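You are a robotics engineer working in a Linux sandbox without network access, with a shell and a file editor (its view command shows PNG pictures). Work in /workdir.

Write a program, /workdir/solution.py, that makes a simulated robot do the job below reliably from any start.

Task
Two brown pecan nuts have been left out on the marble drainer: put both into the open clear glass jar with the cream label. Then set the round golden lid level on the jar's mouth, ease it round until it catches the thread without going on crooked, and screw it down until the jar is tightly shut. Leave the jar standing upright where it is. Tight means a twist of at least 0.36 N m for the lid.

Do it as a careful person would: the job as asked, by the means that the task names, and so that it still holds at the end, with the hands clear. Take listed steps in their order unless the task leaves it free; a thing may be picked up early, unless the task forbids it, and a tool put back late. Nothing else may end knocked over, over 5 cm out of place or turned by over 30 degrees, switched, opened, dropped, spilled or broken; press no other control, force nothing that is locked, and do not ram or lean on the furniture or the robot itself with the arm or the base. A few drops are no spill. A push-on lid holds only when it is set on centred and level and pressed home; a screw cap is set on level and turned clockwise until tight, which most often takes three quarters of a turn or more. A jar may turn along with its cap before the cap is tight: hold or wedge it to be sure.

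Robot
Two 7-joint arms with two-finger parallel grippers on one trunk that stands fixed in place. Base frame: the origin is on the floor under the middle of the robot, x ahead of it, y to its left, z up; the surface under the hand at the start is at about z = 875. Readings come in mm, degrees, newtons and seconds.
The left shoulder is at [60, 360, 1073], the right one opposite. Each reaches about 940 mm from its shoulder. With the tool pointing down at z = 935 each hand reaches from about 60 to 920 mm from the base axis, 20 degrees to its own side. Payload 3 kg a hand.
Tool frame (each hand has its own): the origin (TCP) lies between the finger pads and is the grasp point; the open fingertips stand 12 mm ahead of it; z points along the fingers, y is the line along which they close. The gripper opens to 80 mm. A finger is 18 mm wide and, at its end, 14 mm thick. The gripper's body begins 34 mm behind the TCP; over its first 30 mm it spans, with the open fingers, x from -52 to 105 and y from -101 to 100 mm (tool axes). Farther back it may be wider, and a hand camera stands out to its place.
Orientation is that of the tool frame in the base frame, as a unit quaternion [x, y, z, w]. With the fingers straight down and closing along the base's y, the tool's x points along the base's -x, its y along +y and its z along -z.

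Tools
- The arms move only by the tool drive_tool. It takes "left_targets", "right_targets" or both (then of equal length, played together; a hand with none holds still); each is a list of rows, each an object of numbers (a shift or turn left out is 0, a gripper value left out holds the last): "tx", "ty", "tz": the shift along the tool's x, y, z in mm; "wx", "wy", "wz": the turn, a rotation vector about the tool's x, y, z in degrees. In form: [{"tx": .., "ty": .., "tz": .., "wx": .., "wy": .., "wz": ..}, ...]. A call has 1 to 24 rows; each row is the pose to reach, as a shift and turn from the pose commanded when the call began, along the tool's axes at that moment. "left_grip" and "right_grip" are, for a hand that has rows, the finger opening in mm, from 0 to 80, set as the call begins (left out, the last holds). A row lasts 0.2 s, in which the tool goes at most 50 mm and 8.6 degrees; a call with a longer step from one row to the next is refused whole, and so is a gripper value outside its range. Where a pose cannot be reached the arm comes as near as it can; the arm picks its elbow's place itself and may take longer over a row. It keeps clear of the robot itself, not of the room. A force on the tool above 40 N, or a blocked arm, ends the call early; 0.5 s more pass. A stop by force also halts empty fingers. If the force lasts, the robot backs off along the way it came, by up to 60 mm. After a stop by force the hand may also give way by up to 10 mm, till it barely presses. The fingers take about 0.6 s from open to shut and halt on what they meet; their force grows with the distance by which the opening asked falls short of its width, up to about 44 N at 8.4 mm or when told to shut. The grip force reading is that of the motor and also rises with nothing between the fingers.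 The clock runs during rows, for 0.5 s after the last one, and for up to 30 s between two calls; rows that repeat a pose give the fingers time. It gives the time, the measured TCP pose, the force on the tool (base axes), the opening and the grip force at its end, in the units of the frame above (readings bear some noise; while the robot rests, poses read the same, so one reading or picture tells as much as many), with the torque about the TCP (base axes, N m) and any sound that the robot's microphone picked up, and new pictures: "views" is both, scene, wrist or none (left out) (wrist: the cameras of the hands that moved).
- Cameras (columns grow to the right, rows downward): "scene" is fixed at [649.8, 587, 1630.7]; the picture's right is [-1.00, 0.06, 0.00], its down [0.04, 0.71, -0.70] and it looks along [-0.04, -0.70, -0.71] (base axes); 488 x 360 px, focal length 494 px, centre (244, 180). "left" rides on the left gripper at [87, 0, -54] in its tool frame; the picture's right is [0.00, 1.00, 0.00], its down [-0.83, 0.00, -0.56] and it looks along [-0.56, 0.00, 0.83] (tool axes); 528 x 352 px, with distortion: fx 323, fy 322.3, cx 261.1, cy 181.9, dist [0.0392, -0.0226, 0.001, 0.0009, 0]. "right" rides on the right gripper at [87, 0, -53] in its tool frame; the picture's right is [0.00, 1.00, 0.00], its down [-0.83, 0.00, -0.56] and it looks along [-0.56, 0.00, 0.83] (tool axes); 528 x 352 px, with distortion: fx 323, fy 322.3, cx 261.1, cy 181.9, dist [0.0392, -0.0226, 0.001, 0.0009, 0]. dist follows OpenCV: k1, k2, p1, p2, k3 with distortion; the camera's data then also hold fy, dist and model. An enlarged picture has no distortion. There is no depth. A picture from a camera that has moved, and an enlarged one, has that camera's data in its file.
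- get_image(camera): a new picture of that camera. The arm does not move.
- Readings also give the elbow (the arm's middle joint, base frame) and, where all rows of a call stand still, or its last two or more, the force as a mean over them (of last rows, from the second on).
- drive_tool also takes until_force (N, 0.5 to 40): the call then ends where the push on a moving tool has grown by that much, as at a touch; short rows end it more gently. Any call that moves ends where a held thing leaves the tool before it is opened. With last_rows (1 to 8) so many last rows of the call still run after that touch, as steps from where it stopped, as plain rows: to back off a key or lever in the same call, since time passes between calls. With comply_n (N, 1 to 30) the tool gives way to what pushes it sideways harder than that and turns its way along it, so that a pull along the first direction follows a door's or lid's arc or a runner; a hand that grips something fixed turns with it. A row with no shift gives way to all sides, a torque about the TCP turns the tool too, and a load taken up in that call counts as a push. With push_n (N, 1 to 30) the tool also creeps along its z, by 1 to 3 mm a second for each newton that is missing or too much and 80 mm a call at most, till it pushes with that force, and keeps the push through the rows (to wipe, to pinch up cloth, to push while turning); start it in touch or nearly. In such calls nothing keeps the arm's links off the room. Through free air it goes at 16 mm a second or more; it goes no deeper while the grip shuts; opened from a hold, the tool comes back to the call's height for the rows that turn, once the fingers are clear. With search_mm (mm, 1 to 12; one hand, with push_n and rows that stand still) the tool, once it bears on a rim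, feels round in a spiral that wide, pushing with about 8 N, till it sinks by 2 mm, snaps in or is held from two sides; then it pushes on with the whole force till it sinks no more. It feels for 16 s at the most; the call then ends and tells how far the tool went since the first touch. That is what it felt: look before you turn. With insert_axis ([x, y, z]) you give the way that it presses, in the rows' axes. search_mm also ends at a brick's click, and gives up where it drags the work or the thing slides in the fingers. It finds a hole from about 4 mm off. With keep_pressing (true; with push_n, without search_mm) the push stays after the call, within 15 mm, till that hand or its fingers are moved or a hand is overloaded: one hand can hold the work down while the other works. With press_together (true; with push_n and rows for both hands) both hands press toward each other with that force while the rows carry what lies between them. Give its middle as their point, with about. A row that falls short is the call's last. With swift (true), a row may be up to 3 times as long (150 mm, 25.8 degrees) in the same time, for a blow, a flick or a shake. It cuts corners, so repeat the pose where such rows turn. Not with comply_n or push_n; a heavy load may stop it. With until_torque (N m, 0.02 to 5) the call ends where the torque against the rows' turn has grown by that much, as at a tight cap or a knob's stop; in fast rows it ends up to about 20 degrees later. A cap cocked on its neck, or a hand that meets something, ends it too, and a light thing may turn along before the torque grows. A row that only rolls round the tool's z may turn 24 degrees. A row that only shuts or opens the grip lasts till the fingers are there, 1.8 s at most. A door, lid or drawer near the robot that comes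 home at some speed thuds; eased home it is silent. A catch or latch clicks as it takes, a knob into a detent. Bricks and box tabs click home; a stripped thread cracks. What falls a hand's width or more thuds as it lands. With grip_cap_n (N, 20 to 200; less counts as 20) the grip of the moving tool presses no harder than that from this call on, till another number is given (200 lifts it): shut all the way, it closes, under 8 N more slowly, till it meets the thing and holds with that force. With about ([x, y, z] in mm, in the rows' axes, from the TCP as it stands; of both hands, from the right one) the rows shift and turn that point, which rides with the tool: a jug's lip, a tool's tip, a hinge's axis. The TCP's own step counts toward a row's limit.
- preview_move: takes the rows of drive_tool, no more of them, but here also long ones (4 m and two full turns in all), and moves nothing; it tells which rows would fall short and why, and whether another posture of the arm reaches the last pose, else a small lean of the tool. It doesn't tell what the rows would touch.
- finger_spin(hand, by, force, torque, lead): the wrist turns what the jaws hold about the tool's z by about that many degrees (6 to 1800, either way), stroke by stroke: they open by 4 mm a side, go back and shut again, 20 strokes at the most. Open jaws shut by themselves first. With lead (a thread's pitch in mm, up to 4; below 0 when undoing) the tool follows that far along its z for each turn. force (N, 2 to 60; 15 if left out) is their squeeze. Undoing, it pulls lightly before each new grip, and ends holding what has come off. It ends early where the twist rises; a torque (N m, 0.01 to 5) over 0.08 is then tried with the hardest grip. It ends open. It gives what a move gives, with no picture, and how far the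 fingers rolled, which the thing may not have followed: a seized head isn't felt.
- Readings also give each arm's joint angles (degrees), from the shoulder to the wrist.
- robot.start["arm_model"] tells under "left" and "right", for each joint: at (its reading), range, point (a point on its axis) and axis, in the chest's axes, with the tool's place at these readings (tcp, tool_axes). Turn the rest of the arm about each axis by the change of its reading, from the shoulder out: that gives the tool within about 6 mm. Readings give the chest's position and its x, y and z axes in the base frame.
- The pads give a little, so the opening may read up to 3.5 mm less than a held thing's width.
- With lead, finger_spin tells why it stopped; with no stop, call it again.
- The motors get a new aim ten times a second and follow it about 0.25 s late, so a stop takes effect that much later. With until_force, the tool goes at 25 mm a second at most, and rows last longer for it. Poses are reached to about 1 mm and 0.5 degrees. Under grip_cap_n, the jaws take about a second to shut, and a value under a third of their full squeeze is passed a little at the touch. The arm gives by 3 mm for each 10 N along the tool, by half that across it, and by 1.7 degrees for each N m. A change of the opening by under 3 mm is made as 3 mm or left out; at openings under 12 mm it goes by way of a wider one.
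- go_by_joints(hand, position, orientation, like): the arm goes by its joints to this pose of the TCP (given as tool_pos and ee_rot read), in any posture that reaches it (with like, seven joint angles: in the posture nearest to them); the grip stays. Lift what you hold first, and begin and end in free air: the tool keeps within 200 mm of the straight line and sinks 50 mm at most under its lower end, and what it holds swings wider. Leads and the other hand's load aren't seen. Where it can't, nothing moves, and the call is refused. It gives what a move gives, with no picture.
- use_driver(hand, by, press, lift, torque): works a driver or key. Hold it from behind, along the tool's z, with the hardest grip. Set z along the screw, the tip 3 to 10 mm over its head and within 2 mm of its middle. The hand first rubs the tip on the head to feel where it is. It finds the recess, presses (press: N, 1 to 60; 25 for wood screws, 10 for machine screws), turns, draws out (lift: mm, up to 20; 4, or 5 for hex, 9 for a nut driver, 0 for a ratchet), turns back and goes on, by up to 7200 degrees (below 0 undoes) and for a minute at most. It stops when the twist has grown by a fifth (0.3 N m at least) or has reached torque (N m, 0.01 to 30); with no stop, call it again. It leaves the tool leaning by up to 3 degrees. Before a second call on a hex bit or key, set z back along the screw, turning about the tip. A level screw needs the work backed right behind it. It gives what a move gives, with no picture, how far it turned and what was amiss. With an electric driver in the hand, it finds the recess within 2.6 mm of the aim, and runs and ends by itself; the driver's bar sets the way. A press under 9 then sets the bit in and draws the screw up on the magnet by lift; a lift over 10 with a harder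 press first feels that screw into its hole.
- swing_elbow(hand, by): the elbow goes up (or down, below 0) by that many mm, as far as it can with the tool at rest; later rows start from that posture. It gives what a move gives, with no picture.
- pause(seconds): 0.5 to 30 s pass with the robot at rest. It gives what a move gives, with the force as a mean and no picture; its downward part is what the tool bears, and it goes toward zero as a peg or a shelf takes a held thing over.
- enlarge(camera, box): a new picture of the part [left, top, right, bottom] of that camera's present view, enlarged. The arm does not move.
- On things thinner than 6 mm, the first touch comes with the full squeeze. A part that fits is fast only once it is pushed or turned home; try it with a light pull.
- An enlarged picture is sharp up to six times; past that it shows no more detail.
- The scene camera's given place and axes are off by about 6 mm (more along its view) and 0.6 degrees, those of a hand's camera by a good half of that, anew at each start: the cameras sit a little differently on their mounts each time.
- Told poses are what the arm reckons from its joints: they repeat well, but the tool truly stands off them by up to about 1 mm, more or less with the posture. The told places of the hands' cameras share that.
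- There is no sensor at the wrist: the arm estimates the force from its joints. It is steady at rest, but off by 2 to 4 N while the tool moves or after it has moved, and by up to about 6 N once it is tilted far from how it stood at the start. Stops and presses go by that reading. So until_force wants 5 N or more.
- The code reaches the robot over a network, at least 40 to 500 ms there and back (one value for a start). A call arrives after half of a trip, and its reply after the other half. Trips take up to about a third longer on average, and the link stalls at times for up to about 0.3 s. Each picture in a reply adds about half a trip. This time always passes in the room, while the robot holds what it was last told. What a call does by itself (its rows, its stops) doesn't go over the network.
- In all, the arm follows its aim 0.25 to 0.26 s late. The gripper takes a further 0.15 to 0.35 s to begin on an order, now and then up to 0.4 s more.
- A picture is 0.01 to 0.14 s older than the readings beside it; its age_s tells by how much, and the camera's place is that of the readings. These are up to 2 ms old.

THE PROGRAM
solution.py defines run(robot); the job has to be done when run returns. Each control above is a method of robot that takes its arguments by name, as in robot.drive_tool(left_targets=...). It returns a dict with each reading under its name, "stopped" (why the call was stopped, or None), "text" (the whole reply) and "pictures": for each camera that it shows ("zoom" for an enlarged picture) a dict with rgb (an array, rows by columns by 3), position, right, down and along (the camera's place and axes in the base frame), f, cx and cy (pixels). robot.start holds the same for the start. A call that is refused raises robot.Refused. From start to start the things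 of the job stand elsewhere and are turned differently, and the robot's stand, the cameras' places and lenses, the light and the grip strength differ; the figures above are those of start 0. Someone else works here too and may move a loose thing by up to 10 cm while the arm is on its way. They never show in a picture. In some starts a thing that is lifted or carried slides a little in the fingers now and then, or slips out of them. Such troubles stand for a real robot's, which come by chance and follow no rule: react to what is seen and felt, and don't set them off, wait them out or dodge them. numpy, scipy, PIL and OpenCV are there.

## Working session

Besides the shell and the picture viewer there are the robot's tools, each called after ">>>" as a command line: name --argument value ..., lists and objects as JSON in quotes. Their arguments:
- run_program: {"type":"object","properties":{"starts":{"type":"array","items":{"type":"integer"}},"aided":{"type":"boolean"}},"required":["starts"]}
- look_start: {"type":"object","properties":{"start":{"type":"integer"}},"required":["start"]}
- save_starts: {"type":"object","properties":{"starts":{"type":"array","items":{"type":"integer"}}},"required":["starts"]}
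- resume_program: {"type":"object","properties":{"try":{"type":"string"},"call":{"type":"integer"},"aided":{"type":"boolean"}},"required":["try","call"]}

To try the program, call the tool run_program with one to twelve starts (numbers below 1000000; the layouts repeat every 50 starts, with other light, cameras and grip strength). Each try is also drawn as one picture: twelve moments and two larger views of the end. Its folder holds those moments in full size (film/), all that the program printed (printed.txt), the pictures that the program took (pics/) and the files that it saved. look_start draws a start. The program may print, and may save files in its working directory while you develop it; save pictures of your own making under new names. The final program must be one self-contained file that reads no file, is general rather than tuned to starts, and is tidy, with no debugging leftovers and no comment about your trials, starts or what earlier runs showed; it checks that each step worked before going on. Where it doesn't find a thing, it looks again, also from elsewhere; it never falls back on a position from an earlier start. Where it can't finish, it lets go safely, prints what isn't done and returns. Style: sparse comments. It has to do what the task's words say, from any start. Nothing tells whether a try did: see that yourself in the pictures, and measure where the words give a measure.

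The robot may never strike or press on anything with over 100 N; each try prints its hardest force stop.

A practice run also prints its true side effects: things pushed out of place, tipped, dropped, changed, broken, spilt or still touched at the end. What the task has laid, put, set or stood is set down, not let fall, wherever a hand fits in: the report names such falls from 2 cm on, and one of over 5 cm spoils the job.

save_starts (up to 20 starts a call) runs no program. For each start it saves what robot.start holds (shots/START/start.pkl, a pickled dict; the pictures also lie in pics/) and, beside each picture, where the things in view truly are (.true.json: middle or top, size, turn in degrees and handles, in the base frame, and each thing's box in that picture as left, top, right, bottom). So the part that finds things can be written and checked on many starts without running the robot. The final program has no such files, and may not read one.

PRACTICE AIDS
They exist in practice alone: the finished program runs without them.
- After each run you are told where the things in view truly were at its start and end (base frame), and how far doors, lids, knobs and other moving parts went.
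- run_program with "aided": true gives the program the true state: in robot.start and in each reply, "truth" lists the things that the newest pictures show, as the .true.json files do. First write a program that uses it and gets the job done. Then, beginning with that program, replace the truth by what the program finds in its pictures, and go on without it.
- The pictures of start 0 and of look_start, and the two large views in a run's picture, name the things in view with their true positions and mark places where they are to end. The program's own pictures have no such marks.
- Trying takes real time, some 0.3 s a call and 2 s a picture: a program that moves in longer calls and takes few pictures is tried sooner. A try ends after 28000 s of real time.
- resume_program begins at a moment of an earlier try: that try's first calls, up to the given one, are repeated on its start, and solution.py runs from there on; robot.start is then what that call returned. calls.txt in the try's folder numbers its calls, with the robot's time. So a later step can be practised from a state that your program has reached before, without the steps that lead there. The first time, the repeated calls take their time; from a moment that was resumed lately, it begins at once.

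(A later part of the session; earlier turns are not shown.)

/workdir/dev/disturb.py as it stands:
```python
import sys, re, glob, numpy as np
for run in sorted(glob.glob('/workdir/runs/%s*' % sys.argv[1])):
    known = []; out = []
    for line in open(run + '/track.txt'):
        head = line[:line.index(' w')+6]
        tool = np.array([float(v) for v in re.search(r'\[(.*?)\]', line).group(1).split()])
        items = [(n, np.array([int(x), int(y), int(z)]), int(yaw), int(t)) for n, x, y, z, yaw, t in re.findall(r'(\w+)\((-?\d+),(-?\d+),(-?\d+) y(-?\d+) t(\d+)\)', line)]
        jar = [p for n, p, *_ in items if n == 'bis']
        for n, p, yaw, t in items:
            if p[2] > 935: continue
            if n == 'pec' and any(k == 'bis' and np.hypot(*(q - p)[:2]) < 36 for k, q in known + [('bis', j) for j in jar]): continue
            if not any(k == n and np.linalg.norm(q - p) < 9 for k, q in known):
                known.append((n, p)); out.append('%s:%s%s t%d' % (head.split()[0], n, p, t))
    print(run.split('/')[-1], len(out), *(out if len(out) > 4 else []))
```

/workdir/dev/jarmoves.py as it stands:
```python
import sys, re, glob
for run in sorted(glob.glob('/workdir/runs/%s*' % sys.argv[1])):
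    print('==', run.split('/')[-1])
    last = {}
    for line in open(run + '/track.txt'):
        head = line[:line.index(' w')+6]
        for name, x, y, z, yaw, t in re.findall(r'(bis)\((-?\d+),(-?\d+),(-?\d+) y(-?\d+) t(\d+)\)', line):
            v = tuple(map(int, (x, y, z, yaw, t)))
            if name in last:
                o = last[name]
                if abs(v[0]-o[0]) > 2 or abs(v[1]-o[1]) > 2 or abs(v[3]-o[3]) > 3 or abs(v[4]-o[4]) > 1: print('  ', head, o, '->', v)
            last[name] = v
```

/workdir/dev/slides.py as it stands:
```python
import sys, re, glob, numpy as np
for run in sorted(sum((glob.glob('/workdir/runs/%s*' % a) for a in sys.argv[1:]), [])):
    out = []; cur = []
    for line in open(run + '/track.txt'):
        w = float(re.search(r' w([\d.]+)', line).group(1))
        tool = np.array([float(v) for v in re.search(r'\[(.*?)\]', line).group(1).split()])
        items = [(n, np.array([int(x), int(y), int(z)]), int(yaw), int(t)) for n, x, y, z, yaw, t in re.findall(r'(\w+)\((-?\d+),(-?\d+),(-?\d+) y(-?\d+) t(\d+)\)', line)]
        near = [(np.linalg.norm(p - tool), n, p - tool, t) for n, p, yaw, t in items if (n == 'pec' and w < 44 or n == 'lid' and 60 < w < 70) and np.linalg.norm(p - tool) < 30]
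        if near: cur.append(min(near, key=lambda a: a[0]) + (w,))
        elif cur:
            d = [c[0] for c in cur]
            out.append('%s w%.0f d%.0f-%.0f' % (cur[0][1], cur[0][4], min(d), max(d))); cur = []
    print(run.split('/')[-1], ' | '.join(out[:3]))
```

>>> run_program --starts '[11,51,52,54,55,57,58,60,62,63,64,65]' --aided true

```text
start 11: the program ran to its end; ended at 318 s after 151 calls; force stops 0; side effects: none; picture: runs/032_start11/film.png
truly, at the start (base frame, mm): pecan nut middle [729.0, -139.0, 887.0], turned -105.0 degrees; biscuit jar middle [511.0, 55.0, 929.0], turned 31.0 degrees; pecan nut middle [671.0, 255.0, 887.0], turned -82.0 degrees; spare wall tap middle [789.0, 56.0, 1162.0], turned to 0.0 degrees (shut 0.0, open 120.0); lid middle [650.0, -20.0, 882.0], turned -90.0 degrees; blue sink cloth middle [805.0, -67.0, 877.0], its own corners [[766.0, 68.0, 876.0], [746.0, -190.0, 876.0], [750.0, -191.0, 878.0], [776.0, 65.0, 881.0]], 51% lying open; front right pan grate middle [465.0, 539.0, 886.0], turned -90.0 degrees; dish sponge middle [798.0, 185.0, 913.0]; front right burner cap middle [465.0, 539.0, 887.0], turned -90.0 degrees
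truly, at the end (base frame, mm): pecan nut middle [498.0, 57.0, 890.0], turned -105.0 degrees; biscuit jar middle [515.0, 55.0, 929.0], turned 32.0 degrees; pecan nut middle [531.0, 50.0, 890.0], turned -64.0 degrees; lid middle [515.0, 55.0, 979.0], turned 3.0 degrees; spare wall tap middle [789.0, 56.0, 1162.0], turned to 0.0 degrees (shut 0.0, open 120.0); dish sponge middle [798.0, 185.0, 913.0]; sponge caddy middle [805.0, 175.0, 896.0], turned -86.0 degrees; blue sink cloth middle [805.0, -67.0, 877.0], its own corners [[766.0, 68.0, 876.0], [746.0, -190.0, 876.0], [750.0, -191.0, 878.0], [776.0, 65.0, 881.0]], 51% lying open; dish soap bottle middle [854.0, 71.0, 967.0], turned -80.0 degrees
truly, parts that move: spare wall tap turns from 0 (shut) to 120 (open) degrees: 0 at the start, 0 to 0 on the way, 0 at the end; oven lamp switch turns from 0 (shut) to 30 (open) degrees: -0 at the start, -0 to -0 on the way, -0 at the end
Spoil nut [ 2.9 16.4  0. ]
While putting the nuts into the jar: the nut is no longer where it was.
Spoil jar with nut [-17.   -8.3   0. ]
Spoil lid [49.7 -8.1  0. ]
While setting the lid on: the lid is no longer where it was.
Spoil jar with lid [ 5.1 19.5  0. ]
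Spoil jar before hold [-29.7  27.5   0. ]
While screwing the lid tight: the jar with its lid is no longer where it was.
Both nuts are in the jar and its lid is tight.
   stroke twist 1.07 turned 278 [515.1  54.8 984.8] lid(514,55,979 y0 t0) bis(514,55,929 y29 t0)
seat tries 1 cpu 11.1 wall 807

start 51: the program ran to its end; ended at 312 s after 177 calls; force stops 0; side effects: none; picture: runs/032_start51/film.png
truly, at the start (base frame, mm): pecan nut middle [685.0, -153.0, 887.0], turned 162.0 degrees; biscuit jar middle [480.0, -100.0, 930.0], turned 84.0 degrees; pecan nut middle [701.0, 97.0, 887.0], turned -50.0 degrees; spare wall tap middle [789.0, 56.0, 1162.0], turned to 0.0 degrees (shut 0.0, open 120.0); lid middle [650.0, -20.0, 882.0], turned -90.0 degrees
truly, at the end (base frame, mm): pecan nut middle [475.0, -111.0, 890.0], turned -169.0 degrees; biscuit jar middle [485.0, -99.0, 929.0], turned 82.0 degrees; pecan nut middle [506.0, -95.0, 890.0], turned -70.0 degrees; lid middle [485.0, -99.0, 979.0], turned -7.0 degrees; spare wall tap middle [789.0, 56.0, 1162.0], turned to 0.0 degrees (shut 0.0, open 120.0); blue sink cloth middle [805.0, -66.0, 877.0], its own corners [[766.0, 69.0, 876.0], [746.0, -190.0, 876.0], [750.0, -191.0, 878.0], [776.0, 65.0, 881.0]], 51% lying open
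truly, parts that move: spare wall tap turns from 0 (shut) to 120 (open) degrees: 0 at the start, 0 to 0 on the way, 0 at the end; front right burner knob turns from 0 (shut) to 160 (open) degrees: 0 at the start, 0 to 0 on the way, 0 at the end; back right burner knob turns from 0 (shut) to 160 (open) degrees: 0 at the start, 0 to 0 on the way, 0 at the end; oven knob turns from 0 (shut) to 170 (open) degrees: 0 at the start, 0 to 0 on the way, 0 at the end; back left burner knob turns from 0 (shut) to 160 (open) degrees: 0 at the start, 0 to 0 on the way, 0 at the end; oven lamp switch turns from 0 (shut) to 30 (open) degrees: -0 at the start, -0 to -0 on the way, -0 at the end
Spoil nut [ 42.6 -42.5   0. ]
While putting the nuts into the jar: the nut is no longer where it was.
Spoil jar with nut [-67.3 -59.8   0. ]
Spoil lid [-71.4  16.8   0. ]
While setting the lid on: the lid is no longer where it was.
Spoil jar with lid [ 5.9 98.5  0. ]
Spoil jar before hold [ 69.8 -10.3   0. ]
While screwing the lid tight: the jar with its lid is no longer where it was.
Both nuts are in the jar and its lid is tight.
   stroke twist 0.62 turned 272 [483.2 -99.3 984.7] lid(484,-100,979 y-8 t0) bis(484,-100,929 y81 t0)
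seat tries 1 cpu 13.2 wall 832

start 52: the program ran to its end; ended at 311 s after 163 calls; force stops 0; side effects: none; picture: runs/032_start52/film.png
truly, at the start (base frame, mm): pecan nut middle [691.0, -112.0, 887.0], turned 153.0 degrees; biscuit jar middle [479.0, 115.0, 930.0], turned -138.0 degrees; pecan nut middle [629.0, 162.0, 887.0], turned -61.0 degrees; spare wall tap middle [789.0, 56.0, 1162.0], turned to 0.0 degrees (shut 0.0, open 120.0)
truly, at the end (base frame, mm): pecan nut middle [466.0, 111.0, 890.0], turned 76.0 degrees; biscuit jar middle [483.0, 116.0, 929.0], turned -137.0 degrees; pecan nut middle [496.0, 120.0, 890.0], turned -67.0 degrees; lid middle [483.0, 116.0, 979.0], turned 3.0 degrees; spare wall tap middle [789.0, 56.0, 1162.0], turned to 0.0 degrees (shut 0.0, open 120.0); dish sponge middle [798.0, 185.0, 913.0]; sponge caddy middle [805.0, 175.0, 896.0], turned -86.0 degrees
truly, parts that move: spare wall tap turns from 0 (shut) to 120 (open) degrees: 0 at the start, 0 to 0 on the way, 0 at the end; front right burner knob turns from 0 (shut) to 160 (open) degrees: 0 at the start, 0 to 0 on the way, 0 at the end; oven lamp switch turns from 0 (shut) to 30 (open) degrees: -0 at the start, -0 to -0 on the way, -0 at the end
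Spoil nut [ 6.2 91.3  0. ]
While putting the nuts into the jar: the nut is no longer where it was.
Spoil jar with nut [-61.3  53.1   0. ]
Spoil lid [-25.8  24.    0. ]
While setting the lid on: the lid is no longer where it was.
Spoil jar with lid [ 32.9 -19.8   0. ]
Spoil jar before hold [77.6 26.7  0. ]
While screwing the lid tight: the jar with its lid is no longer where it was.
Both nuts are in the jar and its lid is tight.
   stroke twist 1.06 turned 274 [484.6 115.8 985.2] lid(483,116,979 y-1 t0) bis(483,116,929 y-140 t0)
seat tries 1 cpu 11.0 wall 918

start 54: the program ran to its end; ended at 303 s after 156 calls; force stops 0; side effects: none; picture: runs/032_start54/film.png
truly, at the start (base frame, mm): pecan nut middle [621.0, -247.0, 887.0], turned 57.0 degrees; biscuit jar middle [530.0, 44.0, 930.0], turned -119.0 degrees; pecan nut middle [773.0, 71.0, 887.0], turned 56.0 degrees; dish sponge middle [848.0, 185.0, 913.0]; sponge caddy middle [855.0, 175.0, 896.0], turned -86.0 degrees
truly, at the end (base frame, mm): pecan nut middle [525.0, 65.0, 894.0], turned -6.0 degrees; biscuit jar middle [532.0, 44.0, 929.0], turned -113.0 degrees; pecan nut middle [549.0, 32.0, 890.0], turned 43.0 degrees; lid middle [532.0, 44.0, 979.0], turned 12.0 degrees; front right burner knob middle [370.0, 497.0, 878.0], turned to 0.0 degrees (shut 0.0, open 160.0); back right burner knob middle [370.0, 582.0, 878.0], turned to 0.0 degrees (shut 0.0, open 160.0); front right pan grate middle [515.0, 539.0, 886.0], turned -90.0 degrees; front right burner cap middle [515.0, 539.0, 887.0], turned -90.0 degrees; oven knob middle [370.0, 665.0, 878.0], turned to 0.0 degrees (shut 0.0, open 170.0); spare wall tap middle [839.0, 56.0, 1162.0], turned to 0.0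 degrees (shut 0.0, open 120.0); back left burner knob middle [370.0, 747.0, 878.0], turned to 0.0 degrees (shut 0.0, open 160.0); dish sponge middle [848.0, 185.0, 913.0]
truly, parts that move: oven lamp switch turns from 0 (shut) to 30 (open) degrees: -0 at the start, -0 to -0 on the way, -0 at the end; front right burner knob turns from 0 (shut) to 160 (open) degrees: 0 at the start, 0 to 0 on the way, 0 at the end; back right burner knob turns from 0 (shut) to 160 (open) degrees: 0 at the start, 0 to 0 on the way, 0 at the end; oven knob turns from 0 (shut) to 170 (open) degrees: 0 at the start, 0 to 0 on the way, 0 at the end; spare wall tap turns from 0 (shut) to 120 (open) degrees: 0 at the start, 0 to 0 on the way, 0 at the end; back left burner knob turns from 0 (shut) to 160 (open) degrees: 0 at the start, 0 to 0 on the way, 0 at the end
Spoil nut [-96.1  15.8   0. ]
While putting the nuts into the jar: the nut is no longer where it was.
Spoil jar with nut [ 25.6 -83.    0. ]
Spoil lid [-16.6 -44.1   0. ]
While setting the lid on: the lid is no longer where it was.
Spoil jar with lid [-21.8  31.5   0. ]
Spoil jar before hold [-5.1 30.4  0. ]
While screwing the lid tight: the jar with its lid is no longer where it was.
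Both nuts are in the jar and its lid is tight.
   stroke twist 0.62 turned 269 [532.3  44.6 984.5] lid(533,45,979 y8 t0) bis(533,45,929 y-117 t0)
seat tries 1 cpu 14.3 wall 803

start 55: the program ran to its end; ended at 314 s after 155 calls; force stops 0; side effects: none; picture: runs/032_start55/film.png
truly, at the start (base frame, mm): pecan nut middle [585.0, -258.0, 887.0], turned 178.0 degrees; biscuit jar middle [545.0, -76.0, 929.0], turned 46.0 degrees; pecan nut middle [685.0, 156.0, 887.0], turned -135.0 degrees; spare wall tap middle [789.0, 6.0, 1162.0], turned to 0.0 degrees (shut 0.0, open 120.0)
truly, at the end (base frame, mm): pecan nut middle [542.0, -82.0, 890.0], turned 178.0 degrees; biscuit jar middle [546.0, -73.0, 929.0], turned 51.0 degrees; pecan nut middle [546.0, -53.0, 890.0], turned 163.0 degrees; lid middle [546.0, -73.0, 979.0], turned 8.0 degrees; spare wall tap middle [789.0, 6.0, 1162.0], turned to 0.0 degrees (shut 0.0, open 120.0); blue sink cloth middle [805.0, -116.0, 877.0], its own corners [[766.0, 19.0, 876.0], [746.0, -240.0, 876.0], [750.0, -241.0, 878.0], [776.0, 15.0, 881.0]], 51% lying open; dish soap bottle middle [854.0, 21.0, 967.0], turned -80.0 degrees; dish sponge middle [798.0, 135.0, 913.0]; sponge caddy middle [805.0, 125.0, 896.0], turned -86.0 degrees
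truly, parts that move: spare wall tap turns from 0 (shut) to 120 (open) degrees: 0 at the start, 0 to 0 on the way, 0 at the end; front right burner knob turns from 0 (shut) to 160 (open) degrees: 0 at the start, 0 to 0 on the way, 0 at the end; back right burner knob turns from 0 (shut) to 160 (open) degrees: 0 at the start, 0 to 0 on the way, 0 at the end; oven knob turns from 0 (shut) to 170 (open) degrees: 0 at the start, 0 to 0 on the way, 0 at the end; back left burner knob turns from 0 (shut) to 160 (open) degrees: 0 at the start, 0 to 0 on the way, 0 at the end; glass stove lid turns from 0 (shut) to 93 (open) degrees: -0 at the start, -0 to -0 on the way, -0 at the end; oven lamp switch turns from 0 (shut) to 30 (open) degrees: -0 at the start, -0 to -0 on the way, -0 at the end
Spoil nut [-71.5  63.4   0. ]
While putting the nuts into the jar: the nut is no longer where it was.
Spoil jar with nut [55.5 -2.1  0. ]
Spoil lid [  1.1 -58.2   0. ]
While setting the lid on: the lid is no longer where it was.
Spoil jar with lid [22.9 49.3  0. ]
Spoil jar before hold [-58.4   2.    0. ]
While screwing the lid tight: the jar with its lid is no longer where it was.
Both nuts are in the jar and its lid is tight.
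   stroke twist 0.67 turned 272 [544.9 -73.  984.9] lid(546,-73,979 y7 t0) bis(546,-73,929 y50 t0)
seat tries 1 cpu 13.5 wall 845

start 57: the program ran to its end; ended at 293 s after 158 calls; force stops 0; side effects: none; picture: runs/032_start57/film.png
truly, at the start (base frame, mm): pecan nut middle [606.0, -190.0, 887.0], turned 82.0 degrees; biscuit jar middle [462.0, 26.0, 929.0], turned 72.0 degrees; pecan nut middle [587.0, 122.0, 887.0], turned -45.0 degrees; spare wall tap middle [739.0, 106.0, 1162.0], turned to 0.0 degrees (shut 0.0, open 120.0); dish sponge middle [748.0, 235.0, 913.0]; sink tap middle [694.0, -462.0, 1176.0], turned to 0.0 degrees (shut 0.0, open 120.0); dish soap bottle middle [804.0, 121.0, 967.0], turned -80.0 degrees; sponge caddy middle [755.0, 225.0, 896.0], turned -86.0 degrees; lid middle [600.0, 30.0, 882.0], turned -90.0 degrees
truly, at the end (base frame, mm): pecan nut middle [479.0, 34.0, 890.0], turned 139.0 degrees; biscuit jar middle [464.0, 26.0, 929.0], turned 71.0 degrees; pecan nut middle [456.0, 19.0, 890.0], turned -41.0 degrees; lid middle [464.0, 26.0, 979.0], turned -1.0 degrees; spare wall tap middle [739.0, 106.0, 1162.0], turned to 0.0 degrees (shut 0.0, open 120.0); blue sink cloth middle [755.0, -16.0, 877.0], its own corners [[716.0, 119.0, 876.0], [696.0, -140.0, 876.0], [700.0, -141.0, 878.0], [726.0, 115.0, 881.0]], 51% lying open; dish sponge middle [748.0, 235.0, 913.0]; dish soap bottle middle [804.0, 121.0, 967.0], turned -80.0 degrees
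truly, parts that move: spare wall tap turns from 0 (shut) to 120 (open) degrees: 0 at the start, 0 to 0 on the way, 0 at the end; sink tap turns from 0 (shut) to 120 (open) degrees: 0 at the start, 0 to 0 on the way, 0 at the end
Spoil nut [10.6 72.7  0. ]
While putting the nuts into the jar: the nut is no longer where it was.
Spoil jar with nut [-61.3   7.1   0. ]
Spoil lid [-98.5  15.9   0. ]
While setting the lid on: there is no room to take the lid.
Spoil jar with lid [-18.   37.4   0. ]
Spoil jar before hold [ 42.  -51.8   0. ]
While screwing the lid tight: the jar with its lid is no longer where it was.
Both nuts are in the jar and its lid is tight.
   stroke twist 0.90 turned 281 [464.2  25.3 985.5] lid(464,25,979 y-3 t0) bis(464,25,929 y69 t0)
seat tries 1 cpu 14.3 wall 821

start 58: the program ran to its end; ended at 282 s after 164 calls; force stops 0; side effects: none; picture: runs/032_start58/film.png
truly, at the start (base frame, mm): pecan nut middle [656.0, -256.0, 887.0], turned 1.0 degrees; biscuit jar middle [518.0, -107.0, 929.0], turned 162.0 degrees; pecan nut middle [720.0, 139.0, 887.0], turned -90.0 degrees; spare wall tap middle [789.0, 56.0, 1162.0], turned to 0.0 degrees (shut 0.0, open 120.0); lid middle [650.0, -20.0, 882.0], turned -90.0 degrees; dish sponge middle [798.0, 185.0, 913.0]; sponge caddy middle [805.0, 175.0, 896.0], turned -86.0 degrees; dish soap bottle middle [854.0, 71.0, 967.0], turned -80.0 degrees
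truly, at the end (base frame, mm): pecan nut middle [520.0, -113.0, 890.0], turned 3.0 degrees; biscuit jar middle [519.0, -107.0, 929.0], turned 161.0 degrees; pecan nut middle [524.0, -108.0, 911.0], turned -89.0 degrees; lid middle [519.0, -107.0, 979.0], turned 6.0 degrees; spare wall tap middle [789.0, 56.0, 1162.0], turned to 0.0 degrees (shut 0.0, open 120.0); blue sink cloth middle [805.0, -66.0, 877.0], its own corners [[766.0, 69.0, 876.0], [746.0, -190.0, 876.0], [750.0, -191.0, 878.0], [776.0, 65.0, 881.0]], 51% lying open
truly, parts that move: spare wall tap turns from 0 (shut) to 120 (open) degrees: 0 at the start, 0 to 0 on the way, 0 at the end; front right burner knob turns from 0 (shut) to 160 (open) degrees: 0 at the start, 0 to 0 on the way, 0 at the end; back right burner knob turns from 0 (shut) to 160 (open) degrees: 0 at the start, 0 to 0 on the way, 0 at the end; oven lamp switch turns from 0 (shut) to 30 (open) degrees: -0 at the start, -0 to -0 on the way, -0 at the end
Spoil nut [-18.3  60.3   0. ]
While putting the nuts into the jar: the nut is no longer where it was.
Spoil jar with nut [ 66.6 -25.1   0. ]
Spoil lid [ -5.9 -20.1   0. ]
While setting the lid on: the lid is no longer where it was.
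Spoil jar with lid [41.6 23.8  0. ]
Spoil jar before hold [-10.2 -17.2   0. ]
While screwing the lid tight: the jar with its lid is no longer where it was.
Both nuts are in the jar and its lid is tight.
   stroke twist 0.66 turned 264 [ 517.9 -106.4  985.5] lid(519,-107,979 y5 t0) bis(519,-107,929 y160 t0)
seat tries 1 cpu 11.6 wall 806

start 60: the program ran to its end; ended at 280 s after 145 calls; force stops 0; side effects: none; picture: runs/032_start60/film.png
truly, at the start (base frame, mm): pecan nut middle [635.0, -11.0, 887.0], turned 75.0 degrees; biscuit jar middle [531.0, 30.0, 929.0], turned -90.0 degrees; pecan nut middle [556.0, 109.0, 887.0], turned 110.0 degrees; spare wall tap middle [839.0, 106.0, 1162.0], turned to 0.0 degrees (shut 0.0, open 120.0); sink tap middle [794.0, -462.0, 1176.0], turned to 0.0 degrees (shut 0.0, open 120.0); lid middle [700.0, 30.0, 882.0], turned -90.0 degrees; dish sponge middle [848.0, 235.0, 913.0]; sponge caddy middle [855.0, 225.0, 896.0], turned -86.0 degrees; front right pan grate middle [515.0, 589.0, 886.0], turned -90.0 degrees; blue sink cloth middle [855.0, -17.0, 877.0], its own corners [[816.0, 118.0, 876.0], [796.0, -140.0, 876.0], [800.0, -141.0, 878.0], [826.0, 115.0, 881.0]], 51% lying open; front right burner cap middle [515.0, 589.0, 887.0], turned -90.0 degrees
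truly, at the end (base frame, mm): pecan nut middle [541.0, 29.0, 890.0], turned 73.0 degrees; biscuit jar middle [532.0, 29.0, 929.0], turned -87.0 degrees; pecan nut middle [518.0, 37.0, 890.0], turned 74.0 degrees; lid middle [532.0, 29.0, 979.0], turned 8.0 degrees; spare wall tap middle [839.0, 106.0, 1162.0], turned to 0.0 degrees (shut 0.0, open 120.0); blue sink cloth middle [855.0, -17.0, 877.0], its own corners [[816.0, 118.0, 876.0], [796.0, -140.0, 876.0], [800.0, -141.0, 878.0], [826.0, 115.0, 881.0]], 51% lying open
truly, parts that move: spare wall tap turns from 0 (shut) to 120 (open) degrees: 0 at the start, 0 to 0 on the way, 0 at the end; sink tap turns from 0 (shut) to 120 (open) degrees: 0 at the start, 0 to 0 on the way, 0 at the end
Spoil nut [  5.9 -73.4   0. ]
While putting the nuts into the jar: there is no room to take the nut.
Spoil jar with nut [21.2 17.4  0. ]
Spoil lid [ -4.4 -48.8   0. ]
While setting the lid on: the lid is no longer where it was.
Spoil jar with lid [-23.5   0.    0. ]
Spoil jar before hold [53.6 23.6  0. ]
While screwing the lid tight: the jar with its lid is no longer where it was.
Both nuts are in the jar and its lid is tight.
   stroke twist 0.78 turned 270 [532.2  28.6 985.3] lid(532,29,979 y7 t0) bis(532,29,929 y-88 t0)
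seat tries 1 cpu 17.2 wall 822

start 62: the program ran to its end; ended at 304 s after 164 calls; force stops 0; side effects: none; picture: runs/032_start62/film.png
truly, at the start (base frame, mm): pecan nut middle [734.0, -150.0, 887.0], turned -158.0 degrees; biscuit jar middle [530.0, -94.0, 930.0], turned 134.0 degrees; pecan nut middle [620.0, 56.0, 887.0], turned 85.0 degrees; spare wall tap middle [839.0, 106.0, 1162.0], turned to 0.0 degrees (shut 0.0, open 120.0); sink tap middle [794.0, -462.0, 1176.0], turned to 0.0 degrees (shut 0.0, open 120.0); lid middle [700.0, 30.0, 882.0], turned -90.0 degrees
truly, at the end (base frame, mm): pecan nut middle [523.0, -79.0, 890.0], turned -118.0 degrees; biscuit jar middle [531.0, -95.0, 929.0], turned 134.0 degrees; pecan nut middle [546.0, -101.0, 890.0], turned 110.0 degrees; lid middle [531.0, -95.0, 979.0], turned 15.0 degrees
truly, parts that move: spare wall tap turns from 0 (shut) to 120 (open) degrees: 0 at the start, 0 to 0 on the way, 0 at the end; sink tap turns from 0 (shut) to 120 (open) degrees: 0 at the start, 0 to 0 on the way, 0 at the end
Spoil nut [32.6 76.   0. ]
While putting the nuts into the jar: the nut is no longer where it was.
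Spoil jar with nut [ 32.9 -83.1   0. ]
Spoil lid [54.5 26.1  0. ]
While setting the lid on: the lid is no longer where it was.
Spoil jar with lid [-12.5 -37.7   0. ]
Spoil jar before hold [ 37.9 -14.9   0. ]
While screwing the lid tight: the jar with its lid is no longer where it was.
Both nuts are in the jar and its lid is tight.
   stroke twist 0.64 turned 276 [532.7 -95.3 985.1] lid(532,-95,979 y14 t1) bis(531,-95,929 y133 t1)
seat tries 1 cpu 12.8 wall 871

start 63: the program ran to its end; ended at 291 s after 161 calls; force stops 0; side effects: none; picture: runs/032_start63/film.png
truly, at the start (base frame, mm): pecan nut middle [642.0, -155.0, 887.0], turned 155.0 degrees; biscuit jar middle [476.0, 18.0, 929.0], turned 152.0 degrees; pecan nut middle [606.0, 170.0, 887.0], turned -152.0 degrees; spare wall tap middle [739.0, 6.0, 1162.0], turned to 0.0 degrees (shut 0.0, open 120.0); dish sponge middle [748.0, 135.0, 913.0]; sponge caddy middle [755.0, 125.0, 896.0], turned -86.0 degrees; lid middle [600.0, -70.0, 882.0], turned -90.0 degrees; dish soap bottle middle [804.0, 21.0, 967.0], turned -80.0 degrees; blue sink cloth middle [755.0, -116.0, 877.0], its own corners [[716.0, 19.0, 876.0], [696.0, -240.0, 876.0], [700.0, -241.0, 878.0], [726.0, 15.0, 881.0]], 51% lying open
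truly, at the end (base frame, mm): biscuit jar middle [478.0, 19.0, 929.0], turned 155.0 degrees; pecan nut middle [480.0, 11.0, 890.0], turned -151.0 degrees; lid middle [478.0, 19.0, 979.0], turned 10.0 degrees; spare wall tap middle [739.0, 6.0, 1162.0], turned to 0.0 degrees (shut 0.0, open 120.0); dish sponge middle [748.0, 135.0, 913.0]; glass stove lid middle [576.0, 607.0, 918.0], turned to -0.0 degrees (shut 0.0, open 93.0); sponge caddy middle [755.0, 125.0, 896.0], turned -86.0 degrees; blue sink cloth middle [755.0, -116.0, 877.0], its own corners [[716.0, 19.0, 876.0], [696.0, -240.0, 876.0], [700.0, -241.0, 878.0], [726.0, 15.0, 881.0]], 51% lying open; dish soap bottle middle [804.0, 21.0, 967.0], turned -80.0 degrees; back right pan grate middle [635.0, 489.0, 886.0], turned -90.0 degrees
truly, parts that move: spare wall tap turns from 0 (shut) to 120 (open) degrees: 0 at the start, 0 to 0 on the way, 0 at the end; glass stove lid turns from 0 (shut) to 93 (open) degrees: -0 at the start, -0 to -0 on the way, -0 at the end; oven lamp switch turns from 0 (shut) to 30 (open) degrees: -0 at the start, -0 to -0 on the way, -0 at the end
Spoil nut [-45.   57.8   0. ]
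While putting the nuts into the jar: the nut is no longer where it was.
Spoil jar with nut [-62.4  41.7   0. ]
Spoil lid [ 17.6 -80.7   0. ]
While setting the lid on: the lid is no longer where it was.
Spoil jar with lid [-51.2 -37.3   0. ]
Spoil jar before hold [10.7 57.1  0. ]
While screwing the lid tight: the jar with its lid is no longer where it was.
Both nuts are in the jar and its lid is tight.
   stroke twist 0.77 turned 268 [477.7  18.8 985. ] lid(478,19,979 y9 t0) bis(478,19,929 y154 t0)
seat tries 1 cpu 11.4 wall 830

start 64: the program ran to its end; ended at 340 s after 163 calls; force stops 0; side effects: none; picture: runs/032_start64/film.png
truly, at the start (base frame, mm): pecan nut middle [697.0, -77.0, 887.0], turned 45.0 degrees; biscuit jar middle [566.0, 128.0, 929.0], turned 164.0 degrees; pecan nut middle [640.0, 269.0, 887.0], turned -120.0 degrees; spare wall tap middle [789.0, 106.0, 1162.0], turned to 0.0 degrees (shut 0.0, open 120.0); front right pan grate middle [465.0, 589.0, 886.0], turned -90.0 degrees; back right pan grate middle [685.0, 589.0, 886.0], turned -90.0 degrees; back right burner cap middle [685.0, 589.0, 887.0], turned -90.0 degrees; dish sponge middle [798.0, 235.0, 913.0]; glass stove lid middle [627.0, 707.0, 918.0], turned to -0.0 degrees (shut 0.0, open 93.0)
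truly, at the end (base frame, mm): pecan nut middle [575.0, 117.0, 890.0], turned 11.0 degrees; biscuit jar middle [561.0, 129.0, 929.0], turned 164.0 degrees; pecan nut middle [558.0, 143.0, 890.0], turned 164.0 degrees; lid middle [561.0, 129.0, 979.0], turned -15.0 degrees; spare wall tap middle [789.0, 106.0, 1162.0], turned to 0.0 degrees (shut 0.0, open 120.0); front right pan grate middle [465.0, 589.0, 886.0], turned -90.0 degrees; dish sponge middle [798.0, 235.0, 913.0]; front right burner cap middle [465.0, 589.0, 887.0], turned -90.0 degrees; sponge caddy middle [805.0, 225.0, 896.0], turned -86.0 degrees; dish soap bottle middle [854.0, 121.0, 967.0], turned -80.0 degrees; blue sink cloth middle [805.0, -17.0, 877.0], its own corners [[766.0, 118.0, 876.0], [746.0, -140.0, 876.0], [750.0, -141.0, 878.0], [776.0, 115.0, 881.0]], 51% lying open
truly, parts that move: spare wall tap turns from 0 (shut) to 120 (open) degrees: 0 at the start, 0 to 0 on the way, 0 at the end; glass stove lid turns from 0 (shut) to 93 (open) degrees: -0 at the start, -0 to -0 on the way, -0 at the end; oven lamp switch turns from 0 (shut) to 30 (open) degrees: -0 at the start, -0 to -0 on the way, -0 at the end; front right burner knob turns from 0 (shut) to 160 (open) degrees: 0 at the start, 0 to 0 on the way, 0 at the end
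Spoil nut [11.6 19.7  0. ]
While putting the nuts into the jar: the nut is no longer where it was.
Spoil jar with nut [-69.5  51.    0. ]
Spoil lid [-12.3  11.5   0. ]
Spoil jar with lid [-14.1  49.7   0. ]
Spoil jar before hold [31.6 -3.1  0. ]
While screwing the lid tight: the jar with its lid is no longer where it was.
Both nuts are in the jar and its lid is tight.
   stroke twist 0.62 turned 284 [561.  128.2 984.9] lid(561,128,979 y-16 t0) bis(561,128,929 y163 t0)
seat tries 1 cpu 12.6 wall 973

start 65: the program ran to its end; ended at 346 s after 162 calls; force stops 0; side effects: none; picture: runs/032_start65/film.png
truly, at the start (base frame, mm): pecan nut middle [636.0, -242.0, 887.0], turned -77.0 degrees; biscuit jar middle [486.0, -198.0, 929.0], turned -83.0 degrees; pecan nut middle [658.0, 67.0, 887.0], turned -36.0 degrees; sink tap middle [744.0, -562.0, 1176.0], turned to 0.0 degrees (shut 0.0, open 120.0); spare wall tap middle [789.0, 6.0, 1162.0], turned to 0.0 degrees (shut 0.0, open 120.0)
truly, at the end (base frame, mm): pecan nut middle [508.0, -197.0, 890.0], turned -44.0 degrees; biscuit jar middle [492.0, -199.0, 929.0], turned -90.0 degrees; pecan nut middle [485.0, -210.0, 890.0], turned -49.0 degrees; lid middle [492.0, -199.0, 979.0], turned -2.0 degrees; sink tap middle [744.0, -562.0, 1176.0], turned to 0.0 degrees (shut 0.0, open 120.0); blue sink cloth middle [805.0, -116.0, 877.0], its own corners [[766.0, 19.0, 876.0], [746.0, -240.0, 876.0], [750.0, -241.0, 878.0], [776.0, 15.0, 881.0]], 51% lying open; spare wall tap middle [789.0, 6.0, 1162.0], turned to 0.0 degrees (shut 0.0, open 120.0)
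truly, parts that move: sink tap turns from 0 (shut) to 120 (open) degrees: 0 at the start, 0 to 0 on the way, 0 at the end; spare wall tap turns from 0 (shut) to 120 (open) degrees: 0 at the start, 0 to 0 on the way, 0 at the end; front right burner knob turns from 0 (shut) to 160 (open) degrees: 0 at the start, 0 to 0 on the way, 0 at the end; back right burner knob turns from 0 (shut) to 160 (open) degrees: 0 at the start, 0 to 0 on the way, 0 at the end; oven knob turns from 0 (shut) to 170 (open) degrees: 0 at the start, 0 to 0 on the way, 0 at the end; back left burner knob turns from 0 (shut) to 160 (open) degrees: 0 at the start, 0 to 0 on the way, 0 at the end; glass stove lid turns from 0 (shut) to 93 (open) degrees: -0 at the start, -0 to -0 on the way, -0 at the end
Spoil nut [-57.7   3.3   0. ]
While putting the nuts into the jar: the nut is no longer where it was.
Spoil jar with nut [36.8 56.2  0. ]
Spoil lid [-54.7 -77.3   0. ]
While setting the lid on: the lid is no longer where it was.
Spoil jar with lid [ 31.9 -44.5   0. ]
Spoil jar before hold [-51.4  49.2   0. ]
While screwing the lid tight: the jar with its lid is no longer where it was.
Both nuts are in the jar and its lid is tight.
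   stroke twist 0.68 turned 267 [ 492.4 -199.7  984.5] lid(492,-199,979 y-3 t0) bis(492,-199,929 y-91 t0)
seat tries 1 cpu 11.6 wall 894
```

```bash
cd /workdir; python3 dev/disturb.py 032; python3 dev/jarmoves.py 032; python3 dev/slides.py 032
```

```text
032_start11 4
032_start51 4
032_start52 4
032_start54 4
032_start55 4
032_start57 4
032_start58 4
032_start60 4
032_start62 4
032_start63 4
032_start64 4
032_start65 4
== 032_start11
== 032_start51
   #96 t=168.2 drive r [ 483. -100.  990.] w79.9 (482, -100, 930, 84, 2) -> (480, -100, 929, 84, 0)
   #118 t=207.7 drive l [471. -99. 955.] w79.9 (480, -100, 929, 84, 0) -> (483, -99, 929, 88, 0)
== 032_start52
   #89 t=164.0 drive l [484. 117. 989.] w67.3 (480, 115, 930, -138, 3) -> (483, 116, 929, -137, 0)
== 032_start54
   #93 t=174.8 drive l [533.  44. 991.] w80.1 (532, 45, 930, -119, 2) -> (530, 45, 929, -119, 0)
   #115 t=215.5 drive r [525.  46. 956.] w79.8 (530, 45, 929, -119, 0) -> (532, 45, 929, -115, 0)
== 032_start55
   #114 t=220.8 drive l [535. -74. 955.] w79.7 (543, -75, 929, 46, 0) -> (546, -74, 929, 52, 0)
== 032_start57
== 032_start58
== 032_start60
== 032_start62
== 032_start63
== 032_start64
   #91 t=181.0 drive l [563. 129. 992.] w66.2 (565, 128, 930, 165, 1) -> (562, 129, 930, 165, 1)
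== 032_start65
   #110 t=227.3 drive l [ 480. -199.  955.] w79.9 (488, -199, 929, -83, 0) -> (492, -199, 929, -90, 0)
032_start11 pec w21 d3-7 | pec w40 d2-3 | lid w66 d7-10
032_start51 pec w21 d3-7 | pec w39 d7-8 | lid w67 d7-8
032_start52 pec w21 d1-3 | pec w21 d2-3 | lid w67 d7-8
032_start54 pec w39 d8-9 | pec w21 d1-3 | lid w67 d8-9
032_start55 pec w21 d2-3 | pec w25 d3-5 | lid w67 d7-8
032_start57 pec w21 d3-5 | pec w21 d2-3 | lid w67 d7-8
032_start58 pec w22 d2-7 | pec w40 d3-5 | lid w67 d7-8
032_start60 pec w39 d2-3 | pec w21 d5-6 | lid w67 d7-8
032_start62 pec w40 d1-2 | pec w21 d2-3 | lid w67 d7-9
032_start63 pec w21 d2-5 | pec w21 d2-3 | lid w67 d7-8
032_start64 pec w21 d3-8 | pec w21 d2-4 | lid w66 d7-10
032_start65 pec w21 d2-3 | pec w21 d2-3 | lid w66 d7-8
```

```bash
cd /workdir && for r in 032_start11 032_start64 032_start62 029_start1 031_start17; do echo $r; grep -A8 "fit in set_lid_on" runs/$r/log.txt | cut -c1-170; grep " w6[5-8]" runs/$r/track.txt | head -9 | cut -c1-120; done
```

```text
032_start11
   #84 fit in set_lid_on lid[-0.1 -0.2  2.6](0.32) moved [-2.  -0.3 -0.2] tilt [  3.6 -11.6]
   follow hook True [-0.2 -0.3  0.1] [ 0.7  1.3 -0. ] lid(503,52,990 y-87 t11) bis(511,55,929 y31 t0)
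   follow hook True [0.4 0.3 0.4] [ 3.   2.8 -1.4] lid(512,55,990 y-87 t10) bis(512,55,929 y31 t1)
   follow hook True [ 0.2  0.1 -0.5] [3.4 3.6 0.2] lid(514,55,984 y-87 t1) bis(513,55,929 y31 t1)
   #90 t=179.3 drive_tool ['stopped in row 2 (left hand): the force on the tool changed by as much as was asked; the commanded pose now li']
   follow hook False [ -1.3  -0.  -11.9] [1.8 3.1 0.5] lid(514,55,983 y-87 t1) bis(513,55,930 y31 t1)
   hook_on True [516.1  55.8 992.6] lean -0 lid(514,55,983 y-87 t1) bis(513,55,930 y31 t1)
   #93 fit in check_lid cap[ 1.3 -0.8  0.1](0.90) moved [ 1.6 -0.  -0. ] tilt [0.2 0.2]
Spoil jar before hold [-29.7  27.5   0. ]
#79 t=162.7 drive l [651. -20. 890.] w66.4 bis(511,55,929 y31 t0) lid(650,-20,883 y-90 t0) pec(494,57,890 y-105 t90) pec
#80 t=165.1 drive l [ 651.  -20. 1025.] w66.1 bis(511,55,929 y31 t0) lid(649,-21,1015 y-87 t1) pec(494,57,890 y-105 t90)
#81 t=166.9 drive l [ 546.   82. 1031.] w66.1 bis(511,55,929 y31 t0) lid(546,82,1021 y-87 t11) pec(494,57,890 y-105 t90)
#82 t=None get_i l [ 546.   82. 1031.] w66.1 bis(511,55,929 y31 t0) lid(546,82,1021 y-87 t11) pec(494,57,890 y-105 t90) 
#83 t=168.9 drive l [ 540.   61. 1030.] w66.1 bis(511,55,929 y31 t0) lid(540,61,1020 y-87 t11) pec(494,57,890 y-105 t90)
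#84 t=None get_i l [ 540.   61. 1030.] w66.1 bis(511,55,929 y31 t0) lid(540,61,1020 y-87 t11) pec(494,57,890 y-105 t90) 
#85 t=171.3 drive l [ 502.   53. 1014.] w66.1 bis(511,55,929 y31 t0) lid(503,53,1004 y-87 t10) pec(494,57,890 y-105 t90)
#86 t=172.6 drive l [ 504.   52. 1014.] w66.1 bis(511,55,929 y31 t0) lid(504,52,1004 y-87 t10) pec(494,57,890 y-105 t90)
#87 t=174.4 drive l [ 503.   52. 1000.] w66.1 bis(511,55,929 y31 t0) lid(503,52,990 y-87 t11) pec(494,57,890 y-105 t90) 
032_start64
   #87 fit in set_lid_on lid[ 2.1 -1.6  1.3](0.36) moved [-1.8  0.7  0.1] tilt [ 2.8 10.8]
   follow hook True [-0.   0.1  0.2] [-0.   0.9  1.6] lid(573,126,991 y-92 t12) bis(566,128,929 y164 t0)
   follow hook True [-0.1 -0.3  0.1] [ 1.  -0.1  2.3] lid(564,128,991 y-92 t12) bis(565,128,930 y165 t1)
   follow hook True [-0.1 -0.2  1.4] [-1.6  0.3  4.3] lid(562,129,983 y-92 t1) bis(562,129,930 y165 t1)
   #92 t=182.2 drive_tool ['stopped in row 3 (left hand): the force on the tool changed by as much as was asked; the commanded pose now li']
   follow hook False [ -0.8   0.5 -10.7] [-2.3  2.2  2.3] lid(562,128,982 y-92 t0) bis(562,128,929 y165 t0)
   hook_on True [563.1 127.9 990.8] lean 1 lid(562,128,982 y-92 t0) bis(562,128,929 y165 t0)
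   #95 fit in check_lid cap[-1.1 -1.1  0.2](0.94) moved [-5.5  0.2  0.2] tilt [-0.3  0.3]
Spoil jar before hold [31.6 -3.1  0. ]
#82 t=167.5 drive l [650.  29. 890.] w66.2 bis(566,128,929 y164 t0) lid(650,29,883 y-90 t0) pec(578,119,890 y8 t30) pec(
#83 t=169.9 drive l [ 650.   29. 1025.] w66.0 bis(566,128,929 y164 t0) lid(649,29,1016 y-92 t0) pec(578,119,890 y8 t30) 
#84 t=171.8 drive l [ 523.  183. 1031.] w66.0 bis(566,128,929 y164 t0) lid(521,184,1022 y-92 t12) pec(578,119,890 y8 t30
#85 t=None get_i l [ 523.  183. 1031.] w66.0 bis(566,128,929 y164 t0) lid(521,184,1022 y-92 t12) pec(578,119,890 y8 t30)
#86 t=173.6 drive l [ 538.  134. 1032.] w66.0 bis(566,128,929 y164 t0) lid(536,135,1023 y-92 t12) pec(578,119,890 y8 t30
#87 t=None get_i l [ 538.  134. 1032.] w66.0 bis(566,128,929 y164 t0) lid(536,135,1023 y-92 t12) pec(578,119,890 y8 t30)
#88 t=175.9 drive l [ 576.  125. 1013.] w66.0 bis(566,128,929 y164 t0) lid(573,126,1004 y-92 t12) pec(578,119,890 y8 t30
#89 t=177.6 drive l [ 576.  125. 1000.] w66.0 bis(566,128,929 y164 t0) lid(573,126,991 y-92 t12) pec(578,119,890 y8 t30)
#90 t=179.1 drive l [ 566.  128. 1000.] w66.0 bis(565,128,930 y165 t1) lid(564,128,991 y-92 t12) pec(577,119,891 y8 t29)
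032_start62
   #85 fit in set_lid_on lid[-0.3 -0.7  0.9](0.35) moved [ 0.5 -1.3  0.3] tilt [  0. -12.]
   follow hook True [-0.4  0.2 -0.4] [ 0.8 -0.5 -0.8] lid(523,-93,993 y-80 t11) bis(530,-94,930 y134 t1)
   follow hook True [ 0.7 -0.1  0.2] [ 1.7  1.9 -0.5] lid(532,-93,992 y-80 t11) bis(531,-94,930 y134 t2)
   follow hook True [ 0.1 -0.   0.2] [ 1.  -0.2 -1.7] lid(534,-93,985 y-79 t1) bis(531,-94,930 y134 t2)
   #91 t=160.9 drive_tool ['stopped in row 4 (left hand): the force on the tool changed by as much as was asked; the commanded pose now li']
   follow hook False [ -0.6  -0.5 -10.2] [ 0.1  0.4 -1.1] lid(533,-93,983 y-79 t2) bis(532,-94,930 y134 t2)
   hook_on True [532.9 -93.5 990.6] lean -1 lid(533,-93,983 y-79 t2) bis(532,-94,930 y134 t2)
   #94 fit in check_lid cap[-0.3 -1.   0.2](0.94) moved [ 1.  -0.6 -0. ] tilt [-0.4  1.4]
Spoil jar before hold [ 37.9 -14.9   0. ]
#80 t=145.6 drive l [700.  30. 890.] w67.3 bis(530,-94,930 y134 t1) lid(700,30,883 y-90 t0) pec(522,-78,891 y-117 t29) p
#81 t=147.8 drive l [ 698.   30. 1025.] w66.9 bis(530,-94,930 y134 t1) lid(699,30,1017 y-82 t0) pec(522,-78,891 y-117 t2
#82 t=149.8 drive l [ 549. -132. 1031.] w66.5 bis(530,-94,930 y134 t1) lid(552,-132,1024 y-79 t12) pec(522,-78,891 y-117
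#83 t=None get_i l [ 549. -132. 1031.] w66.5 bis(530,-94,930 y134 t1) lid(552,-132,1024 y-79 t12) pec(522,-78,891 y-117 
#84 t=151.5 drive l [ 560.  -93. 1031.] w66.5 bis(530,-94,930 y134 t1) lid(563,-94,1023 y-80 t12) pec(522,-78,891 y-117 
#85 t=None get_i l [ 560.  -93. 1031.] w66.5 bis(530,-94,930 y134 t1) lid(562,-94,1023 y-80 t12) pec(522,-78,891 y-117 t
#86 t=153.5 drive l [ 520.  -94. 1014.] w66.5 bis(530,-94,930 y134 t1) lid(523,-94,1006 y-80 t11) pec(522,-78,891 y-117 
#87 t=154.5 drive l [ 521.  -93. 1013.] w66.5 bis(530,-94,930 y134 t1) lid(523,-93,1005 y-80 t11) pec(522,-78,891 y-117 
#88 t=156.3 drive l [ 521.  -93. 1000.] w66.5 bis(530,-94,930 y134 t1) lid(523,-93,993 y-80 t11) pec(522,-78,891 y-117 t
029_start1
   #76 fit in set_lid_on lid[ 0.4 -1.  -0. ](0.35) moved [ 0.9 -0.9  0.3] tilt [ -0.4 -11.8]
   follow hook True [-0.8 -0.2  0.1] [ 0.1 -1.  -0. ] lid(473,-100,993 y-90 t11) bis(480,-100,930 y84 t1)
   follow hook True [ 0.6 -0.4 -0.5] [ 1.   0.4 -0.5] lid(481,-101,993 y-91 t11) bis(480,-100,930 y84 t2)
   follow hook True [-0.4 -0.  -0.2] [-1.7  0.9 -0.5] lid(484,-100,986 y-90 t2) bis(481,-100,930 y84 t2)
   #84 t=145.8 drive_tool ['stopped in row 3 (right hand): the force on the tool changed by as much as was asked; the commanded pose now l']
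   follow hook False [-0.3 -0.  -9.6] [-1.   1.2 -0.8] lid(482,-100,983 y-92 t1) bis(481,-100,930 y84 t1)
   hook_on True [ 481.6 -100.5  990.5] lean -1 lid(482,-100,983 y-92 t1) bis(481,-100,930 y84 t1)
   #87 fit in check_lid cap[-0.3 -1.1 -0.1](0.94) moved [ 0.4  0.1 -0.3] tilt [0.3 1.5]
   change_posture left [ 391.  -22. 1170.] [  62.  -16.    7.  146. -105.   74.  -47.]
#73 t=131.2 drive r [649. -20. 890.] w67.2 bis(480,-100,930 y84 t1) lid(650,-20,883 y-90 t0) pec(501,-108,899 y-16 t91) 
#74 t=133.3 drive r [ 649.  -21. 1025.] w67.2 bis(480,-100,930 y84 t1) lid(650,-21,1017 y-90 t0) pec(501,-108,899 y-16 t
#75 t=135.1 drive r [ 510. -101. 1030.] w67.2 bis(480,-100,930 y84 t1) lid(513,-101,1023 y-90 t12) pec(501,-108,899 y-16
#76 t=None get_i r [ 510. -101. 1030.] w67.2 bis(480,-100,930 y84 t1) lid(513,-101,1023 y-90 t12) pec(501,-108,899 y-16 
#77 t=137.1 drive r [ 468. -100. 1014.] w67.2 bis(480,-100,930 y84 t1) lid(471,-100,1007 y-90 t11) pec(501,-108,899 y-16
#78 t=138.1 drive r [ 470. -100. 1013.] w67.2 bis(480,-100,930 y84 t1) lid(473,-100,1005 y-90 t11) pec(501,-108,899 y-16
#79 t=139.0 drive r [ 470. -101. 1014.] w67.2 bis(480,-100,930 y84 t1) lid(473,-100,1006 y-90 t11) pec(501,-108,899 y-16
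#80 t=140.0 drive r [ 469. -100. 1013.] w67.2 bis(480,-100,930 y84 t1) lid(472,-100,1005 y-90 t11) pec(501,-108,899 y-16
#81 t=141.5 drive r [ 470. -101. 1000.] w67.2 bis(480,-100,930 y84 t1) lid(473,-100,993 y-90 t11) pec(501,-108,899 y-16 
031_start17
   #70 fit in set_lid_on lid[-0.9 -1.2  0.1](0.32) moved [0.5 0.4 0.3] tilt [-11.4   2.8]
   follow hook True [0.1 0.8 0. ] [ 0.4  1.  -1.4] lid(534,135,992 y-87 t12) bis(531,126,929 y-52 t0)
   follow hook True [-0.2 -0.5 -0.1] [-0.1  0.5  0. ] lid(530,126,992 y-87 t12) bis(531,125,929 y-52 t0)
   follow hook True [ 0.1 -0.2  0.5] [2.6 1.8 1. ] lid(530,124,985 y-87 t0) bis(531,126,929 y-52 t0)
   #75 t=156.1 drive_tool ['stopped in row 3 (left hand): the force on the tool changed by as much as was asked; the commanded pose now li']
   follow hook False [ -0.8   0.3 -10.1] [1.7 1.  0.4] lid(530,123,983 y-86 t0) bis(530,123,930 y-52 t0)
   hook_on True [529.7 123.2 990.9] lean 0 lid(530,123,983 y-86 t0) bis(530,123,930 y-52 t0)
   #78 fit in check_lid cap[ 0.3 -1.1  0.1](0.86) moved [ 0.9 -4.3  0.2] tilt [0.2 0.1]
   change_posture right [ 441.   41. 1170.] [  58.  -10.    5.  139. -110.   71.  -46.]
#67 t=141.0 drive l [700. -22. 890.] w67.3 bis(531,126,929 y-52 t0) lid(701,-20,883 y-90 t0) pec(536,107,890 y-7 t90) pe
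#68 t=143.5 drive l [ 700.  -21. 1026.] w67.3 bis(531,126,929 y-52 t0) lid(701,-20,1018 y-90 t0) pec(536,107,890 y-7 t90
#69 t=146.2 drive l [ 522.   96. 1030.] w67.3 bis(531,126,929 y-52 t0) lid(523,95,1022 y-87 t12) pec(536,107,890 y-7 t90
#70 t=None get_i l [ 522.   96. 1030.] w67.3 bis(531,126,929 y-52 t0) lid(523,95,1022 y-87 t12) pec(536,107,890 y-7 t90)
#71 t=149.1 drive l [ 533.  136. 1014.] w67.3 bis(531,126,929 y-52 t0) lid(533,135,1005 y-87 t12) pec(536,107,890 y-7 t9
#72 t=150.9 drive l [ 534.  136. 1000.] w67.3 bis(531,126,929 y-52 t0) lid(534,135,992 y-87 t12) pec(536,107,890 y-7 t90
#73 t=152.6 drive l [ 530.  127. 1000.] w67.3 bis(531,125,929 y-52 t0) lid(530,126,992 y-87 t12) pec(536,107,890 y-7 t90
#74 t=154.7 drive l [529. 123. 993.] w67.3 bis(531,126,929 y-52 t0) lid(530,124,985 y-87 t0) pec(536,107,890 y-7 t90) pe
#75 t=156.1 drive l [530. 123. 991.] w67.0 bis(530,123,930 y-52 t0) lid(530,123,983 y-86 t0) pec(535,104,891 y-7 t90) pe
```

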